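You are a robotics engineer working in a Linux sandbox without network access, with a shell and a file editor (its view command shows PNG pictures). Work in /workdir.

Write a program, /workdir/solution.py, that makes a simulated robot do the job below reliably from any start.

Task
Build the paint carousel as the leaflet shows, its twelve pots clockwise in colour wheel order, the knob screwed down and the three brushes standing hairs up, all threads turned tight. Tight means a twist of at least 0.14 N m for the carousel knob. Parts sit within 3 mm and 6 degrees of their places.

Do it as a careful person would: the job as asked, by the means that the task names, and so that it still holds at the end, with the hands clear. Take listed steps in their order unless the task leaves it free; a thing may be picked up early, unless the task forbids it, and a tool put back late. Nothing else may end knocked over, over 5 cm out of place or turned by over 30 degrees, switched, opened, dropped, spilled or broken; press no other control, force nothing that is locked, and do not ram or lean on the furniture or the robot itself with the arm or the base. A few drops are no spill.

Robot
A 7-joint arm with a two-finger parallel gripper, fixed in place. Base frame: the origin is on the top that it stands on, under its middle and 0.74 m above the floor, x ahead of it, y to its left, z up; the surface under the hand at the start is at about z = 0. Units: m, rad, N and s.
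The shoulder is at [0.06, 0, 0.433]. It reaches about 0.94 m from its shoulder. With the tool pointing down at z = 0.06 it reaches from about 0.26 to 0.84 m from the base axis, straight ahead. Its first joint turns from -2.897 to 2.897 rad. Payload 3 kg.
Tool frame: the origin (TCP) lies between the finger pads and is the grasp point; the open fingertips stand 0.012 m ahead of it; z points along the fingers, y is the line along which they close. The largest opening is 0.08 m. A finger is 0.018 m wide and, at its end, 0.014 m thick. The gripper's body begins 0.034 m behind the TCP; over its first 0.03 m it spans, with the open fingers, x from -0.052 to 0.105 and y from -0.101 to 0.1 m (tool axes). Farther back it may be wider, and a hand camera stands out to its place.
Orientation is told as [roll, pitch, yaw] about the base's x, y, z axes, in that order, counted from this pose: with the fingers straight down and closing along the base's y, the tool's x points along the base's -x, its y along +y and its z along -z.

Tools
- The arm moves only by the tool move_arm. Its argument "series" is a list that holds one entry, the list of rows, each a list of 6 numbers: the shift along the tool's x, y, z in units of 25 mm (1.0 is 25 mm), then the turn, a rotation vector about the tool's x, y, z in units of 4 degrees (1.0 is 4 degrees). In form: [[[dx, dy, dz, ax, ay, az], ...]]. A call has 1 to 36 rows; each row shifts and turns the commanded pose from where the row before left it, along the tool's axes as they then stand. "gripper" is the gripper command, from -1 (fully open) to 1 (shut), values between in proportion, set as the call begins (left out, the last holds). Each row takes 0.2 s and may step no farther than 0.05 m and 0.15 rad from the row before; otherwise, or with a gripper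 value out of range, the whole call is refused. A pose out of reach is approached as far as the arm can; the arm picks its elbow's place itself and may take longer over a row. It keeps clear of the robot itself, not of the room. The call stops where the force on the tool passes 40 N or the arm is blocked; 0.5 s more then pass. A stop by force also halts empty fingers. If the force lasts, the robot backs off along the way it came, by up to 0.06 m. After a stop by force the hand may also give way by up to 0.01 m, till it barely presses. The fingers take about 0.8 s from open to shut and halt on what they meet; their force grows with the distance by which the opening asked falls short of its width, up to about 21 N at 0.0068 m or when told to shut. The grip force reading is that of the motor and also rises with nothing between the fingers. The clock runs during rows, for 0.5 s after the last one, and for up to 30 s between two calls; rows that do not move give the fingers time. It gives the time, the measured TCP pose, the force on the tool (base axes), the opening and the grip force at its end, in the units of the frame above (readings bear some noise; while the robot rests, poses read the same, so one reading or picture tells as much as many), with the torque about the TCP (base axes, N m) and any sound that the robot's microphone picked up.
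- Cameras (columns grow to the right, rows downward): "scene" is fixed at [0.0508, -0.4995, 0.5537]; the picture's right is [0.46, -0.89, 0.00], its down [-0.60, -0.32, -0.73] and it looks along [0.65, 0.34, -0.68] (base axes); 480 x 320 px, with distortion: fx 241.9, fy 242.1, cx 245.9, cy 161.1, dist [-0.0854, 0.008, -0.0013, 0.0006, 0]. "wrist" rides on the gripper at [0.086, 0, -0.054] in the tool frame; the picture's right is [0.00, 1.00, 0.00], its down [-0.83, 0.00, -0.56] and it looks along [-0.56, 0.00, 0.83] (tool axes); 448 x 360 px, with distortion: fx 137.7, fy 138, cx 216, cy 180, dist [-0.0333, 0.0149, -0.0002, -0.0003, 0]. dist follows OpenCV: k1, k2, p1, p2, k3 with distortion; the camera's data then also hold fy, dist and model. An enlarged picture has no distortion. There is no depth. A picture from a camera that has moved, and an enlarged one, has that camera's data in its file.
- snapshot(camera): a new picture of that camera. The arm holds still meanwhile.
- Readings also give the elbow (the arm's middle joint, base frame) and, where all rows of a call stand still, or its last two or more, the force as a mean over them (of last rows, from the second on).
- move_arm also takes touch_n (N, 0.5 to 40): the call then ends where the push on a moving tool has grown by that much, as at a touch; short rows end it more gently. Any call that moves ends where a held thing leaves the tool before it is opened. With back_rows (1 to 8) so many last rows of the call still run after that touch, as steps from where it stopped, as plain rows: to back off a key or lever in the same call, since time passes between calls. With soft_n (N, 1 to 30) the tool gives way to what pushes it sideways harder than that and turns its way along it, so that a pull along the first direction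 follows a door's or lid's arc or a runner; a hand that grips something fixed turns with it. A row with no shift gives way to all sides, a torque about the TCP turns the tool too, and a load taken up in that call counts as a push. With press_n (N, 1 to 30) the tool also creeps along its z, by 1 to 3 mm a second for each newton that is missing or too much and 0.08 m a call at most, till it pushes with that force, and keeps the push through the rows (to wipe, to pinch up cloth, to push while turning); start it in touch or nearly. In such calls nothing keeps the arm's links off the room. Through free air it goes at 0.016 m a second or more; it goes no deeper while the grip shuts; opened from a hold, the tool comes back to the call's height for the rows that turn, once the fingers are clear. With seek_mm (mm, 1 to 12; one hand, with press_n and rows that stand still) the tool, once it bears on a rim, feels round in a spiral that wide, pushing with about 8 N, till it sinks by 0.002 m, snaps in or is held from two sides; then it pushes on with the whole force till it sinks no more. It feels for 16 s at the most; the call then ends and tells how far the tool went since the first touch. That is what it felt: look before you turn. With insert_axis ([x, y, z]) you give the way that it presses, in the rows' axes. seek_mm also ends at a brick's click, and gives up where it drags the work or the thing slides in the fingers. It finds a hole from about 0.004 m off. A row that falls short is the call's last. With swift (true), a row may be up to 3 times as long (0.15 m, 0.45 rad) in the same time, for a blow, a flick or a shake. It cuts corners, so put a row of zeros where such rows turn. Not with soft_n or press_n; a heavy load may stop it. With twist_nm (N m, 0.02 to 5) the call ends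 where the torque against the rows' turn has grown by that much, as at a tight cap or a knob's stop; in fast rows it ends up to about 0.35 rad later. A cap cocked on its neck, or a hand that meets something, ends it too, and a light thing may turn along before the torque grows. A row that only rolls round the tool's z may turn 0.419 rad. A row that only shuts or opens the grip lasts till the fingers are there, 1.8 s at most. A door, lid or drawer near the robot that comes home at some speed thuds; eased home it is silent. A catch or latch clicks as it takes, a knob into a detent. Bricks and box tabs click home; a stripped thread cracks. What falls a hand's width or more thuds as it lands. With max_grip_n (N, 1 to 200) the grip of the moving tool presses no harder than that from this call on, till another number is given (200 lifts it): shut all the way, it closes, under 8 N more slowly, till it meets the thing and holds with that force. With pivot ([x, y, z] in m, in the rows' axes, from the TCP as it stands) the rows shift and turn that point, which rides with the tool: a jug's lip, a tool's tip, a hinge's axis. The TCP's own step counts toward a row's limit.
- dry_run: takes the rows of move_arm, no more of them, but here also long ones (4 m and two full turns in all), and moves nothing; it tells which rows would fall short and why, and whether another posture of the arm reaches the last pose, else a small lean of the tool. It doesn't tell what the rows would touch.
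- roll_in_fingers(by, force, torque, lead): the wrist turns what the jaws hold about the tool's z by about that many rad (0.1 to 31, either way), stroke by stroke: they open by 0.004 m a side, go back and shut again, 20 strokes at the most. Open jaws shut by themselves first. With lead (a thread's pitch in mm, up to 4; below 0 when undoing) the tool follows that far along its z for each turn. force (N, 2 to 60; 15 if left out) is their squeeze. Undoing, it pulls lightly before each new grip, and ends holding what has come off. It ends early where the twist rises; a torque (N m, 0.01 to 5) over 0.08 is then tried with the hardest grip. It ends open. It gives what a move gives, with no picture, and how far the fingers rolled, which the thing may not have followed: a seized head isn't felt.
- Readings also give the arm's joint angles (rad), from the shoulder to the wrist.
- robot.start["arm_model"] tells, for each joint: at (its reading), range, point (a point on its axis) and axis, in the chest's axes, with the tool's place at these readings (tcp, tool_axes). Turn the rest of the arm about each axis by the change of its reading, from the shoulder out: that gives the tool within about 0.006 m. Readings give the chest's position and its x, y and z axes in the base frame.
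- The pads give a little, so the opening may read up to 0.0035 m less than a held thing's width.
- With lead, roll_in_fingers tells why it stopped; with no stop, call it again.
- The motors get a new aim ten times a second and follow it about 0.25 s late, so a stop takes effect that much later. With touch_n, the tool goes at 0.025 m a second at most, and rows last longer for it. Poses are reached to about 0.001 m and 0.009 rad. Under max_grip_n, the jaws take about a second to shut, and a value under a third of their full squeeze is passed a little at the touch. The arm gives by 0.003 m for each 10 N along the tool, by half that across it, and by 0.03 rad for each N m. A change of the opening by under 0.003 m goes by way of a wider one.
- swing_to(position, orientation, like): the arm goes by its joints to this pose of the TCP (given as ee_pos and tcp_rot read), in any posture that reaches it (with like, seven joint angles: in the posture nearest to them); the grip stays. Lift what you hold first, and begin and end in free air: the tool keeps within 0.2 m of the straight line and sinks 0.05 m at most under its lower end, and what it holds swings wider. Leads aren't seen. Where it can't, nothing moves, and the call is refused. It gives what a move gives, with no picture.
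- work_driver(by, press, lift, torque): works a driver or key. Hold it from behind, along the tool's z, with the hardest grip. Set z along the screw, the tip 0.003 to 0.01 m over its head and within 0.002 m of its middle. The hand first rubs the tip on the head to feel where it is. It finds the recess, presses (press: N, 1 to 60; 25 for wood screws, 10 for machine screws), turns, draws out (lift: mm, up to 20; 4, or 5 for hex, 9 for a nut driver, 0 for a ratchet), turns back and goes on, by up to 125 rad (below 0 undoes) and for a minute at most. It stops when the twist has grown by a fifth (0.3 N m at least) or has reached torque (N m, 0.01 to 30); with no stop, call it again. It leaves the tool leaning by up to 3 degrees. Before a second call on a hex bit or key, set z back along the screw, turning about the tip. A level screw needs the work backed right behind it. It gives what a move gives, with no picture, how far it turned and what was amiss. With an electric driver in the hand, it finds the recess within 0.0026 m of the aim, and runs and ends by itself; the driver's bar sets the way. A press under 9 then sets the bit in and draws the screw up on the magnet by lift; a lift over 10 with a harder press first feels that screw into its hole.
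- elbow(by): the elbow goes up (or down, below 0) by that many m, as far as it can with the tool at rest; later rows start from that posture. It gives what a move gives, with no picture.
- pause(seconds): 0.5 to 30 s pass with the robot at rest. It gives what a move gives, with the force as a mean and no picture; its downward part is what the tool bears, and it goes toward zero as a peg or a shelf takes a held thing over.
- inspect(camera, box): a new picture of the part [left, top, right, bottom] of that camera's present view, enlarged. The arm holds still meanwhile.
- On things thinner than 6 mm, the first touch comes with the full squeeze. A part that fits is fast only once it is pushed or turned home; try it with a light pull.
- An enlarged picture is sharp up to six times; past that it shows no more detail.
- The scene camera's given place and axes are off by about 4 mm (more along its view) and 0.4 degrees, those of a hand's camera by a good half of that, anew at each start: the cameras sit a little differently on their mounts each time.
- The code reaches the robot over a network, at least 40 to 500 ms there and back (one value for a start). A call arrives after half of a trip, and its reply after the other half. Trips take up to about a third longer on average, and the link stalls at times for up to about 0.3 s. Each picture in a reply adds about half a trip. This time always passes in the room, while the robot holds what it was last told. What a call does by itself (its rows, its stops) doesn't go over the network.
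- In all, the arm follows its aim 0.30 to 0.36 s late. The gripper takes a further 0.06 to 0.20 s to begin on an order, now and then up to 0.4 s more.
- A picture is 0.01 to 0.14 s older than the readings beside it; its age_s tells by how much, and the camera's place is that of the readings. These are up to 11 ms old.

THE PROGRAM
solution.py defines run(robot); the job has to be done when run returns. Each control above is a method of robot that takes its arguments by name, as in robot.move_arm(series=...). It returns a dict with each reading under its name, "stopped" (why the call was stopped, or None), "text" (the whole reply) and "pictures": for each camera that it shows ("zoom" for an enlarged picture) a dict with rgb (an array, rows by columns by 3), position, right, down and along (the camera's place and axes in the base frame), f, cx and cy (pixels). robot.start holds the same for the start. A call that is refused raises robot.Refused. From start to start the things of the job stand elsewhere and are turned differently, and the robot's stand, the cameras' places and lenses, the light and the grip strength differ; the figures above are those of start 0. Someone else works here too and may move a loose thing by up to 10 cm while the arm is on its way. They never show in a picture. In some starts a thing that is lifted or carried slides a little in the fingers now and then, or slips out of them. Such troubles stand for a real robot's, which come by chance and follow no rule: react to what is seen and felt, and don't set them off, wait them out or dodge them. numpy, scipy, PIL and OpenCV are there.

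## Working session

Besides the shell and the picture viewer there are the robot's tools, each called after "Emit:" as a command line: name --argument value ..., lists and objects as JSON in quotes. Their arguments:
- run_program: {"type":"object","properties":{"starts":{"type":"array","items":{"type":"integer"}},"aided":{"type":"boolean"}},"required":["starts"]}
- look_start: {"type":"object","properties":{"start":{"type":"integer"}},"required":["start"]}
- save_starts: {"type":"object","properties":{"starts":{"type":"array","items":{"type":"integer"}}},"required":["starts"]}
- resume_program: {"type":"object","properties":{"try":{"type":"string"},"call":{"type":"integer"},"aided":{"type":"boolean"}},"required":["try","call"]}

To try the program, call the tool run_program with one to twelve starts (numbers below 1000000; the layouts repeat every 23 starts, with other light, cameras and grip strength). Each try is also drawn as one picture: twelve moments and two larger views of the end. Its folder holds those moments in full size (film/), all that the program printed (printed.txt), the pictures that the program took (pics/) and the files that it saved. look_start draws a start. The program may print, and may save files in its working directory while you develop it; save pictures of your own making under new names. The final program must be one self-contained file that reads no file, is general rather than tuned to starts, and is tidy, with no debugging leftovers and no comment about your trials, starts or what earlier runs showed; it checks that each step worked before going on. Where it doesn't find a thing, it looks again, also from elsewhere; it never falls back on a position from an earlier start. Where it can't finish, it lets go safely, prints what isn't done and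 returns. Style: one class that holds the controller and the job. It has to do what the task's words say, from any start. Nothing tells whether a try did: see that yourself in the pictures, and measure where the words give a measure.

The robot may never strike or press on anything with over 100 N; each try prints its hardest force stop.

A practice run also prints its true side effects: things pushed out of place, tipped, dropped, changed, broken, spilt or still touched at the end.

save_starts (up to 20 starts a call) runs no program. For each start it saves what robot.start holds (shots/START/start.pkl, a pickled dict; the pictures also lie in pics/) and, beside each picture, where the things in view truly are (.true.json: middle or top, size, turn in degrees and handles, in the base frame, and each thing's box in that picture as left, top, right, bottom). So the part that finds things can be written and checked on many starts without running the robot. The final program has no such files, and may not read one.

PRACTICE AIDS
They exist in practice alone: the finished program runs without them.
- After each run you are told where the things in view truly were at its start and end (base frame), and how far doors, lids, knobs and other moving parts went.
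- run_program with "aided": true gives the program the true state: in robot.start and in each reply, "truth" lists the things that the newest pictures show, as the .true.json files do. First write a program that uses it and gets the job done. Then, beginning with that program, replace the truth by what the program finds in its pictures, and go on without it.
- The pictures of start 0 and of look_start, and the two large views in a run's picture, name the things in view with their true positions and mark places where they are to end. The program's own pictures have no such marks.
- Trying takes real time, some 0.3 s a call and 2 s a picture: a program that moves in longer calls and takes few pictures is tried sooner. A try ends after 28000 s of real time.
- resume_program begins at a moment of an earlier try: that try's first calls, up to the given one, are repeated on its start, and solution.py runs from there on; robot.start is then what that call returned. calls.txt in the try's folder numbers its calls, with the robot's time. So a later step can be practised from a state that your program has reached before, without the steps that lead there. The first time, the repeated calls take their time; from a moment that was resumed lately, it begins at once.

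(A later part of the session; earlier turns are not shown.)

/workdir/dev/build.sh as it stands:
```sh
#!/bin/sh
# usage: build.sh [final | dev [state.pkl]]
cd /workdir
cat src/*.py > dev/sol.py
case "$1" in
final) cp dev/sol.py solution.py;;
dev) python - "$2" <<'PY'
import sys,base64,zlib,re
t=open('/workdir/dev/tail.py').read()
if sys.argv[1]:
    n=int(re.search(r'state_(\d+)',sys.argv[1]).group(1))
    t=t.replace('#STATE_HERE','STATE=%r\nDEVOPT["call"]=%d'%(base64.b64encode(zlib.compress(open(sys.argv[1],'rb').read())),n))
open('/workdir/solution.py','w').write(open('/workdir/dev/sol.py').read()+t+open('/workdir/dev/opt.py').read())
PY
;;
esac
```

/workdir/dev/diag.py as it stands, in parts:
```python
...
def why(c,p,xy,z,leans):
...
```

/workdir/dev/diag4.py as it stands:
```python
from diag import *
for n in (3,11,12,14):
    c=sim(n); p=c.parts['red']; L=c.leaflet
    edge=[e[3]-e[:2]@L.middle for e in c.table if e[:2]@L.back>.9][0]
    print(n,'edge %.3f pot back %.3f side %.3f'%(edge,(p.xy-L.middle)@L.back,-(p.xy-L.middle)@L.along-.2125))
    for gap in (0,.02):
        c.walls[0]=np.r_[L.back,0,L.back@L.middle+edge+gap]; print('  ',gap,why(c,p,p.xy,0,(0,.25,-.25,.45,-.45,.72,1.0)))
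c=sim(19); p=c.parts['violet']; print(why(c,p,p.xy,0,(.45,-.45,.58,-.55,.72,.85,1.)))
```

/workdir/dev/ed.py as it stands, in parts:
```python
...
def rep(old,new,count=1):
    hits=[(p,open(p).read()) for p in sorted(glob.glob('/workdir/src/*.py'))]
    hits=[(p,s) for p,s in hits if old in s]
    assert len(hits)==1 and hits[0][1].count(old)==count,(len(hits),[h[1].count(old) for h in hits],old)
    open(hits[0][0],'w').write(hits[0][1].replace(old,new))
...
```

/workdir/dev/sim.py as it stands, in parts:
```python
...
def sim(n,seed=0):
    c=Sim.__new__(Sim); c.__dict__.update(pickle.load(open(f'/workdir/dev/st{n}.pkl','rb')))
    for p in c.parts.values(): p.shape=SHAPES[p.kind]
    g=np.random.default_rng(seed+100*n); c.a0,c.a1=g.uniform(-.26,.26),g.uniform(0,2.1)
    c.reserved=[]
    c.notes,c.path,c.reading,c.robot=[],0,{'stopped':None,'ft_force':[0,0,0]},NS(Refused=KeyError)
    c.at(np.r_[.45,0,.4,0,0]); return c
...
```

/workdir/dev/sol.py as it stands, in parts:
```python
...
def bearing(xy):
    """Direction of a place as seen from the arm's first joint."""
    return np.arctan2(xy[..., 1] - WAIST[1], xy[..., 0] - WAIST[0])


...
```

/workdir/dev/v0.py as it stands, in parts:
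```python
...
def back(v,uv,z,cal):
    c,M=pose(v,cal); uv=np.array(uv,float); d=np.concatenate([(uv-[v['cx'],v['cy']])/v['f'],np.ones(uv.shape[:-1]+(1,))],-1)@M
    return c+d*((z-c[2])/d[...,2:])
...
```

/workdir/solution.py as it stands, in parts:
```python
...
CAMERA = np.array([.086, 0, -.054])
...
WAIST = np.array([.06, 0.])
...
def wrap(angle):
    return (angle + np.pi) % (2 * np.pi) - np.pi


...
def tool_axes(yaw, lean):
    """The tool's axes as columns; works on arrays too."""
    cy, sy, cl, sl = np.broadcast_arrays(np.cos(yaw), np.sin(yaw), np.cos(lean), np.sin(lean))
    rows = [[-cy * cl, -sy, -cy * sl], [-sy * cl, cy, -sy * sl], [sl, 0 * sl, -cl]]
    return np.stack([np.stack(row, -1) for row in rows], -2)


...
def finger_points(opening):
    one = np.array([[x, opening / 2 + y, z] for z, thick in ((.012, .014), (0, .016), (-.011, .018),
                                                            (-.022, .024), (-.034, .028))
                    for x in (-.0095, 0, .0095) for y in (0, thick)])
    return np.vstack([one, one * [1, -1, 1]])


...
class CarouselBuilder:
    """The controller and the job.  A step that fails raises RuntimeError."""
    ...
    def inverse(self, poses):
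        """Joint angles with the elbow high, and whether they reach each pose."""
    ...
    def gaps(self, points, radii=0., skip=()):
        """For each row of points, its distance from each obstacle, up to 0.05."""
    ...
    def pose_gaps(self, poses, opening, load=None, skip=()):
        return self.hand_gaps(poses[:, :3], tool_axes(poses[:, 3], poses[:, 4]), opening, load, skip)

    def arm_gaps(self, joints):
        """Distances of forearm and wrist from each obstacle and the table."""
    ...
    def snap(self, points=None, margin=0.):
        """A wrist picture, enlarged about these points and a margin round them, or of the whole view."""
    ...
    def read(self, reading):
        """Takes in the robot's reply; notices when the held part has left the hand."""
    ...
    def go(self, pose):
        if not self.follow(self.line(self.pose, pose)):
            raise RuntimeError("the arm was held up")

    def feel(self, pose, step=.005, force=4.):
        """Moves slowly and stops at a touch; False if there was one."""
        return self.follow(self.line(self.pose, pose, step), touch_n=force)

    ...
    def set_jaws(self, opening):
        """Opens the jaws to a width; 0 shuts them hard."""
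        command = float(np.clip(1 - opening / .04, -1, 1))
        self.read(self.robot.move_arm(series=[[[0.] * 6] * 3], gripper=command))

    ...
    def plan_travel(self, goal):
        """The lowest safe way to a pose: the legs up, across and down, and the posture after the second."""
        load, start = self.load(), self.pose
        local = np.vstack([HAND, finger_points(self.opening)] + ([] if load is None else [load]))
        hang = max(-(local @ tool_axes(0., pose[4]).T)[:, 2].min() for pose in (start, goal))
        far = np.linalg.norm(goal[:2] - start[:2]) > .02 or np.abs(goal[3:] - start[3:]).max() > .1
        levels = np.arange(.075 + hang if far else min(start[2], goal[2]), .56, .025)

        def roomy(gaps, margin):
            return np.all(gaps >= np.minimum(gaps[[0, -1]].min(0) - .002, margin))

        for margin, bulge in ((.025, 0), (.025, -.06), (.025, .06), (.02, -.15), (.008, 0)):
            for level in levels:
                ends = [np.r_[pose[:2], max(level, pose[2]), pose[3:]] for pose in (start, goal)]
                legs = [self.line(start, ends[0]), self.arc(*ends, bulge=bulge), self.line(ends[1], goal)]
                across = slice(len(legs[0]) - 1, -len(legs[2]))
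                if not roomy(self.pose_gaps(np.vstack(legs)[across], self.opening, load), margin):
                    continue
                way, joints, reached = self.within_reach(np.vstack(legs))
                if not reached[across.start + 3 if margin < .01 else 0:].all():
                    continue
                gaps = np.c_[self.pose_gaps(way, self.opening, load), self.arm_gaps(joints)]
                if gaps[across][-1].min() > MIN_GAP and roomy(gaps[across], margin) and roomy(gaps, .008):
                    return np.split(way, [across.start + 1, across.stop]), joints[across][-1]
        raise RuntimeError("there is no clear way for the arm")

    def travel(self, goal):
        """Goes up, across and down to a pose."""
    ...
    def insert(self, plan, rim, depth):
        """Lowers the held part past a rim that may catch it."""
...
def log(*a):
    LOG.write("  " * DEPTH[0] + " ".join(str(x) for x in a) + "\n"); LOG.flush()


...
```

View /workdir/runs/031_start11/pics/000_scene.png

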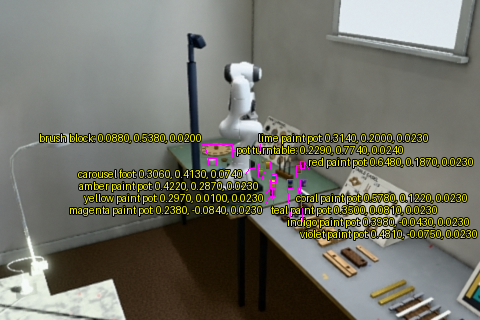

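```bash
cd /workdir/dev; sh build.sh; cat diag.py diag3.py off.py; python diag4.py; ls ../runs/030_start10 | head -20; ls ../runs/030_start10/film
```

```text
from sim import *
import io,contextlib,sol
from collections import Counter
def names(c,skip):
    cy=['col%d'%k for k in range(4)]; bl=['plate']
    for p in c.parts.values():
        if p.state=='held' or p.xy is None or p.name in skip: continue
        if p.tilt: bl.append(p.name)
        else: cy+=[p.name+('*' if p.state=='mounted' else '')]*len(p.shape.solids)
    return cy+['peg']*(c.parts['washer'].home is not None)+bl+['rack','leaf','prop','rear','side','table']
def why(c,p,xy,z,leans):
    N=names(c,[p.name]); side=bearing(xy); out=[]
    for hold in c.holds(p,leans):
        turns=np.arange(-1.85,3.5,np.radians(5)); poses=grip_poses(p.shape,hold,xy,z,side+turns)
        g=c.pose_gaps(poses,c.jaw_opening(p),skip=[p.name]); j,r=c.inverse(poses); a=c.arm_gaps(j)
        m=np.minimum(g.min(1),a.min(1)); k=np.argmax(np.where(r,m,-9))
        lim=N[g[k].argmin()] if g[k].min()<a[k].min() else 'arm:'+names(c,[])[a[k].argmin()]
        out.append('l%.2f h%d r%d %s'%(hold.lean,(g.min(1)>.003).sum(),((g.min(1)>.003)&r).sum(),'%.0fmm %s t%.1f'%(m[k]*1e3,lim,turns[k]) if r.any() else ''))
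    return ' | '.join(out)
def draw(c,xy):
    S=400; im=np.full((S,S,3),40,'uint8'); px=lambda q:(int(S/2+(q[0]-xy[0])*700),int(S/2-(q[1]-xy[1])*700))
    cy,bl=c.obstacles(); X=np.stack(np.meshgrid((np.arange(S)-S/2)/700+xy[0],-(np.arange(S)-S/2)/700+xy[1]),-1)
    for b in bl:
        for z in (.01,.09): im[(np.dstack([X,X[...,0]*0+z])@b[:,:3].T-b[:,3]).max(-1)<0]+=np.uint8(45)
    for x,y,r,b,t in cy: cv2.circle(im,px((x,y)),int(r*700),(255,80,80) if t>.12 else (255,255,255),1)
    cv2.line(im,px(xy),px(xy-.2*heading(bearing(xy))),(0,255,0),1); cv2.circle(im,px(xy),4,(255,255,0),-1); return im
if __name__=='__main__':
    sol.MAX_TRIES=2; ims=[]
    for n in map(int,sys.argv[1:]):
        c=sim(n)
        with contextlib.redirect_stdout(io.StringIO()): c.build()
        p=c.undone()[0]; print(n,p.name,p.xy,'r %.2f'%np.linalg.norm(p.xy-WAIST),'\n  ',why(c,p,p.xy,p.z,UPRIGHT)); ims.append(draw(c,p.xy))
        if p.kind=='pot': print('   leave',why(c,p,c.pockets[list(WHEEL).index(p.name)],.031,(0,.45,.85)))
    mont(ims,'/workdir/view/m.png',5,.7)
from diag import *
def pt(self,goal):
    try: return CarouselBuilder.plan_travel(self,goal)
    except RuntimeError:
        N=names(self,[]); start=self.pose; load=self.load(); pr=lambda *a:print(*a,file=sys.stderr)
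        pr(self.held and self.held.name,start,goal,'r',np.linalg.norm(goal[:2]-WAIST))
        for level in (.2,.25,.3,.35,.45):
            ends=[np.r_[p[:2],max(level,p[2]),p[3:]] for p in (start,goal)]; legs=[self.line(start,ends[0]),self.arc(*ends),self.line(ends[1],goal)]
            w0=np.vstack(legs); w,j,r=self.within_reach(w0); g=self.pose_gaps(w,self.opening,load); a=self.arm_gaps(j)
            pr(level,[len(l) for l in legs],'miss',np.flatnonzero(~r),'shift %.3f'%np.abs(w-w0).max(),*[(N[x.min(0).argmin()],int(x.min(1).argmin()),round(float(x.min()),3)) for x in (g,a)])
        raise KeyboardInterrupt
Sim.plan_travel=pt
for n in map(int,sys.argv[2:]):
    try:
        with contextlib.redirect_stdout(io.StringIO()): sim(n,int(sys.argv[1])).build()
    except KeyboardInterrupt: pass
import sys,glob,json,pickle,numpy as np,cv2
sys.path.insert(0,'/workdir/dev')
import sol
from sol import *
from m import mont
from types import SimpleNamespace as NS
np.set_printoptions(precision=4,suppress=True,linewidth=200)
def pic(f):
    j=json.load(open(f[:-4]+'.json')); j['rgb']=cv2.imread(f)[...,::-1].copy(); return j
def fresh(s):
    st=pickle.load(open(f'/workdir/shots/{s}/start.pkl','rb')); return sol.CarouselBuilder(NS(start=st))
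def state(f):
    c=CarouselBuilder.__new__(CarouselBuilder); c.__dict__.update(pickle.load(open(f,'rb')))
    for p in c.parts.values(): p.shape=SHAPES[p.kind]
    return c
def zooms(run): return sorted(glob.glob(sorted(glob.glob(f'/workdir/runs/{run}*'),key=len)[0]+'/pics/*zoom.png'),key=lambda f:int(f.split('/')[-1].split('_')[0]))
3 edge 0.207 pot back 0.111 side 0.048
   0 l0.00 h0 r0 -4mm arm:leaf t0.7 | l0.25 h6 r6 -1mm leaf t2.9 | l-0.25 h0 r0 -0mm leaf t0.9 | l0.45 h0 r0 -3mm leaf t2.6 | l-0.45 h1 r1 -2mm leaf t-0.6 | l0.72 h0 r0 -7mm rear t-1.9 | l1.00 h0 r0 -6mm rear t-1.9
   0.02 l0.00 h2 r2 -4mm arm:leaf t1.4 | l0.25 h10 r10 9mm arm:rear t-0.6 | l-0.25 h11 r11 13mm rear t1.3 | l0.45 h8 r8 -3mm leaf t2.6 | l-0.45 h8 r8 -2mm leaf t-0.6 | l0.72 h2 r2 5mm leaf t-1.8 | l1.00 h2 r2 13mm rack t-1.9
11 edge 0.201 pot back 0.137 side 0.046
   0 l0.00 h3 r3 -6mm arm:leaf t-0.6 | l0.25 h0 r0 -19mm rear t3.5 | l-0.25 h0 r0 -1mm leaf t-0.2 | l0.45 h0 r0 -8mm rear t2.9 | l-0.45 h0 r0 -2mm leaf t-0.0 | l0.72 h0 r0 -8mm arm:leaf t2.3 | l1.00 h0 r0 -20mm prop t2.2
   0.02 l0.00 h3 r3 -6mm arm:leaf t-0.9 | l0.25 h3 r3 -2mm rear t3.4 | l-0.25 h0 r0 -1mm leaf t-0.2 | l0.45 h0 r0 -2mm leaf t3.1 | l-0.45 h0 r0 -2mm leaf t0.6 | l0.72 h0 r0 -8mm arm:leaf t2.3 | l1.00 h0 r0 -20mm rear t-1.9
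12 edge 0.210 pot back 0.124 side 0.046
   0 l0.00 h0 r0 -6mm arm:leaf t-0.2 | l0.25 h5 r5 -4mm rear t3.5 | l-0.25 h0 r0 -2mm arm:leaf t-0.0 | l0.45 h0 r0 -4mm arm:leaf t2.9 | l-0.45 h0 r0 -4mm arm:leaf t-0.3 | l0.72 h0 r0 -13mm rear t-1.9 | l1.00 h0 r0 -10mm rear t-1.9
   0.02 l0.00 h0 r0 -6mm arm:leaf t-0.2 | l0.25 h8 r8 3mm rear t-1.9 | l-0.25 h3 r3 5mm rear t1.2 | l0.45 h2 r2 -4mm arm:leaf t2.9 | l-0.45 h5 r5 -4mm arm:leaf t-0.3 | l0.72 h2 r2 7mm rear t-1.9 | l1.00 h3 r3 6mm magenta t-1.9
14 edge 0.228 pot back 0.149 side 0.056
   0 l0.00 h7 r7 4mm arm:leaf t-0.5 | l0.25 h0 r0 -8mm rear t3.5 | l-0.25 h2 r2 4mm arm:leaf t-0.2 | l0.45 h0 r0 -12mm arm:leaf t2.7 | l-0.45 h0 r0 -12mm arm:leaf t-0.5 | l0.72 h0 r0 -23mm rear t-1.9 | l1.00 h0 r0 -22mm rear t-1.9
   0.02 l0.00 h9 r9 4mm arm:leaf t-0.5 | l0.25 h11 r11 1mm leaf t2.9 | l-0.25 h2 r2 4mm arm:leaf t-0.2 | l0.45 h0 r0 -12mm arm:leaf t2.7 | l-0.45 h2 r2 -12mm arm:leaf t-0.5 | l0.72 h0 r0 -3mm rear t-1.9 | l1.00 h0 r0 -2mm rear t-1.9
l0.45 h62 r0  | l-0.45 h50 r0  | l0.58 h60 r0  | l-0.55 h45 r0  | l0.72 h53 r1 -20mm arm:brush 1 t2.9 | l0.85 h41 r0  | l1.00 h38 r0 
calls.txt
f0021_fit_part.jpg
f0025_fit_part.jpg
f0029_fit_part.jpg
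f0031_fit_part.jpg
f0033_fit_part.jpg
f0035_fit_part.jpg
f0037_fit_part.jpg
f0041_measure_post.jpg
f0046_fit_part.jpg
f0052_learn_hold.jpg
f0057_measure_hold.jpg
f0060_measure_hold.jpg
f0067_fit_part.jpg
f0071_measure_post.jpg
f0075_fit_part.jpg
f0078_learn_hold.jpg
f0083_measure_hold.jpg
f0086_measure_hold.jpg
f0094_measure_hold.jpg
00_0s.png
01_58s.png
02_108s.png
03_183s.png
04_295s.png
05_457s.png
06_633s.png
07_826s.png
08_1021s.png
09_1264s.png
10_1611s.png
11_1946s.png
```

```bash
cd /workdir/dev; cat > diag4.py <<'E'
from diag import *
for n in (3,11,12,14):
    c=sim(n); p=c.parts['red']; L=c.leaflet
    edge=[e[3]-e[:2]@L.middle for e in c.table if e[:2]@L.back>.9][0]
    print(n,'edge %.3f pot back %.3f side %.3f'%(edge,(p.xy-L.middle)@L.back,-(p.xy-L.middle)@L.along-.2125),'back dir',np.arctan2(*L.back[::-1])-bearing(p.xy))
    for gap in (0,.02):
        c.walls[0]=np.r_[L.back,0,L.back@L.middle+edge+gap]; print('  ',gap,why(c,p,p.xy,0,(.06,-.06,.12,-.12,.18,-.18,-.7,-.9,-1.1)))
E
python diag4.py; python diag3.py 0 9
```

```text
3 edge 0.207 pot back 0.111 side 0.048 back dir -0.220884360133108
   0 l0.06 h3 r3 2mm arm:leaf t-0.7 | l-0.06 h0 r0 -1mm rear t2.2 | l0.12 h5 r5 6mm arm:leaf t-0.6 | l-0.12 h0 r0 -2mm leaf t-0.0 | l0.18 h6 r6 5mm arm:rear t-0.6 | l-0.18 h0 r0 -1mm leaf t0.8 | l-0.70 h4 r1 1mm rear t1.0 | l-0.90 h0 r0 -10mm table t-1.1 | l-1.10 h0 r0 -31mm table t-1.1
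   0.02 l0.06 h6 r6 8mm arm:leaf t-1.8 | l-0.06 h14 r14 8mm arm:leaf t1.4 | l0.12 h7 r7 10mm rear t-1.9 | l-0.12 h17 r17 12mm rear t1.1 | l0.18 h8 r8 10mm rear t-1.9 | l-0.18 h15 r15 13mm rear t1.1 | l-0.70 h10 r7 9mm table t1.0 | l-0.90 h0 r0 -10mm table t-1.1 | l-1.10 h0 r0 -31mm table t-1.1
11 edge 0.201 pot back 0.137 side 0.046 back dir -0.259758032600381
   0 l0.06 h4 r4 -2mm arm:leaf t-0.5 | l-0.06 h0 r0 -3mm leaf t0.2 | l0.12 h0 r0 -13mm arm:rear t-0.6 | l-0.12 h0 r0 -2mm leaf t0.2 | l0.18 h0 r0 -22mm arm:leaf t2.2 | l-0.18 h0 r0 -2mm leaf t0.2 | l-0.70 h0 r0 -9mm arm:leaf t-0.8 | l-0.90 h0 r0 -16mm arm:amber t-0.9 | l-1.10 h0 r0 -31mm table t0.9
   0.02 l0.06 h5 r5 -1mm leaf t-0.7 | l-0.06 h0 r0 -3mm leaf t0.2 | l0.12 h6 r6 1mm arm:leaf t-0.5 | l-0.12 h0 r0 -2mm leaf t0.2 | l0.18 h7 r7 -4mm rear t3.5 | l-0.18 h0 r0 -2mm leaf t0.4 | l-0.70 h0 r0 -4mm rear t0.9 | l-0.90 h0 r0 -10mm table t0.9 | l-1.10 h0 r0 -31mm table t0.9
12 edge 0.210 pot back 0.124 side 0.046 back dir -0.058776411142153484
   0 l0.06 h2 r2 -1mm arm:leaf t-0.5 | l-0.06 h1 r1 -2mm leaf t0.5 | l0.12 h4 r4 2mm leaf t-0.5 | l-0.12 h0 r0 -2mm leaf t0.6 | l0.18 h6 r6 -5mm rear t-0.5 | l-0.18 h0 r0 -2mm leaf t0.8 | l-0.70 h0 r0 -2mm rear t1.0 | l-0.90 h0 r0 -10mm table t1.0 | l-1.10 h0 r0 -31mm table t1.0
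   0.02 l0.06 h2 r2 1mm rear t-1.9 | l-0.06 h4 r4 3mm arm:leaf t2.3 | l0.12 h4 r4 2mm leaf t-0.5 | l-0.12 h2 r2 5mm rear t2.3 | l0.18 h7 r7 5mm arm:leaf t-0.4 | l-0.18 h1 r1 4mm rear t1.2 | l-0.70 h5 r5 9mm table t1.1 | l-0.90 h0 r0 -10mm table t1.0 | l-1.10 h0 r0 -31mm table t1.0
14 edge 0.228 pot back 0.149 side 0.056 back dir -0.19164259248462967
   0 l0.06 h8 r8 7mm arm:leaf t-0.5 | l-0.06 h6 r6 5mm arm:leaf t-0.1 | l0.12 h7 r7 0mm arm:rear t-0.5 | l-0.12 h6 r6 6mm leaf t-0.1 | l0.18 h6 r6 -12mm arm:rear t-0.6 | l-0.18 h4 r4 4mm arm:leaf t-0.2 | l-0.70 h0 r0 -12mm rear t0.9 | l-0.90 h0 r0 -13mm rear t1.0 | l-1.10 h0 r0 -31mm table t1.0
   0.02 l0.06 h11 r11 7mm arm:leaf t-0.5 | l-0.06 h6 r6 5mm arm:leaf t-0.1 | l0.12 h10 r10 7mm arm:leaf t-0.5 | l-0.12 h6 r6 6mm leaf t-0.1 | l0.18 h11 r11 -0mm rear t2.9 | l-0.18 h5 r5 4mm arm:leaf t-0.2 | l-0.70 h4 r3 8mm rear t0.9 | l-0.90 h0 r0 -10mm table t1.0 | l-1.10 h0 r0 -31mm table t1.0None [0.2183 0.3564 0.2198 3.007  0.35  ] [ 0.558   0.605   0.093  -0.7934  0.25  ] r 0.7836000255232257
0.2 [1, 35, 5] miss [] shift 0.000 ('leaf', 25, -0.003) ('col0', 0, 0.05)
0.25 [2, 35, 7] miss [] shift 0.000 ('leaf', 40, 0.004) ('col0', 0, 0.05)
0.3 [4, 35, 9] miss [] shift 0.000 ('leaf', 44, 0.004) ('col0', 0, 0.05)
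0.35 [6, 35, 11] miss [] shift 0.000 ('leaf', 48, 0.004) ('col0', 0, 0.05)
0.45 [10, 35, 15] miss [] shift 0.009 ('leaf', 56, 0.004) ('col0', 0, 0.05)
```

```bash
cd /workdir; python - <<'E'
import sys; sys.path.insert(0,'dev')
from ed import *
rep("roomy(gaps[across], margin) and roomy(gaps, .008)","roomy(gaps[across], margin) and roomy(gaps, margin / 3)")
E
cat dev/ed.py; grep -n "margin / 3" src/*.py
cat > dev/opt.py <<'E'
def _undone(self):
    return [p for p in _und(self) if p.kind != "pot" or p.state == "lost" and self.foot.state == "mounted" and p.handled]
_und = CarouselBuilder.undone
CarouselBuilder.undone = _undone
def geo(self):
    L = self.leaflet
    log("GEO leaflet", L.middle, L.back, "table", self.table.tolist())
    self.set_jaws(0)
    for name, n, d in (("rear", L.back, self.walls[0][3]), ("side", self.walls[1][:2], self.walls[1][3])):
        t = np.array([-n[1], n[0]]); yaw0 = np.arctan2(n[1], n[0])
        c = np.array([n * (d - .06) + t * (t @ WAIST + s) for s in (0, .1, -.1, .2, -.2, .3, -.3, .4, -.4)])
        yaws = bearing(c) + wrap(yaw0 - bearing(c))
        poses = np.c_[c, .36 + 0 * yaws, yaws, -.9 + 0 * yaws]
        j, r = self.inverse(poses); j2, r2 = self.inverse(poses + np.r_[.1 * n, 0, 0, 0])
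        ok = r & r2 & (self.pose_gaps(poses, 0).min(1) > .02) & (self.arm_gaps(j).min(1) > .02)
        if not ok.any():
            log("GEO", name, "unreachable", d - n @ WAIST); continue
        p = poses[ok][0]
        try:
            self.travel(p)
            self.feel(p + np.r_[.14 * n, 0, 0, 0], .004, 3.)
            tip = (finger_points(0) @ self.axes.T + self.tcp)[:, :2] @ n
            edge = [e[3] for e in self.table if e[:2] @ n > .9][0]
            log("GEO", name, "touch", bool(self.reading["stopped"]), "wall-assumed %.4f wall-edge %.4f wall-front %.4f" % (tip.max() - d, tip.max() - edge, tip.max() - n @ L.middle))
            self.go(p)
        except RuntimeError as e: log("GEO", e)
    self.set_jaws(.08)
    for sgn in (-1, 1):
        for dist in (.2, .3, .14):
            cam = L.middle + sgn * L.along * (L.half + dist) + .07 * L.back
            aim = L.middle + L.back * .15 + sgn * L.along * .1 - cam
            yaw = bearing(cam) + .8 + wrap(np.arctan2(aim[1], aim[0]) - bearing(cam) - .8)
            p = np.r_[np.r_[cam, .2] - tool_axes(yaw, -.6) @ CAMERA, yaw, -.6]
            j, r = self.inverse(p[None])
            if r[0] and self.pose_gaps(p[None], .08).min() > .02 and self.arm_gaps(j).min() > .02:
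                try:
                    self.travel(p); self.read(self.robot.pause(seconds=.5))
                    self.snap(np.r_[L.middle + L.back * .12 + sgn * L.along * .15, .12], .16); log("GEO pic", self.robot.n, sgn); break
                except RuntimeError as e: log("GEO", e)
_gb = CarouselBuilder.get_bearings
def gb(self, attempt):
    _gb(self, attempt); geo(self)
CarouselBuilder.get_bearings = gb
E
sh dev/build.sh dev; python -c "import ast;ast.parse(open('solution.py').read())"
```

```text
import glob
def rep(old,new,count=1):
    hits=[(p,open(p).read()) for p in sorted(glob.glob('/workdir/src/*.py'))]
    hits=[(p,s) for p,s in hits if old in s]
    assert len(hits)==1 and hits[0][1].count(old)==count,(len(hits),[h[1].count(old) for h in hits],old)
    open(hits[0][0],'w').write(hits[0][1].replace(old,new))
def setdef(name,text):
    """replace a method (4-space indent) or function by name"""
    import re
    for p in sorted(glob.glob('/workdir/src/*.py')):
        s=open(p).read()
        m=re.search(r'^( *)(@staticmethod\n *)?def %s\(.*\n((\1 +.*)?\n)*'%name,s,re.M)
        if m:
            body=m.group(0); tail=body[len(body.rstrip('\n')):]
            open(p,'w').write(s[:m.start()]+(text.strip('\n')+tail if text else '')+s[m.end():]); return
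    raise KeyError(name)
def after(name,text):
    import re
    for p in sorted(glob.glob('/workdir/src/*.py')):
        s=open(p).read()
        m=re.search(r'^( *)(@staticmethod\n *)?def %s\(.*\n((\1 +.*)?\n)*'%name,s,re.M)
        if m:
            e=m.start()+len(m.group(0).rstrip('\n'))
            open(p,'w').write(s[:e]+('\n\n' if m.group(1) else '\n\n\n')+text.strip('\n')+s[e:]); return
    raise KeyError(name)
src/50_move.py:131:                if gaps[across][-1].min() > MIN_GAP and roomy(gaps[across], margin) and roomy(gaps, margin / 3):
```

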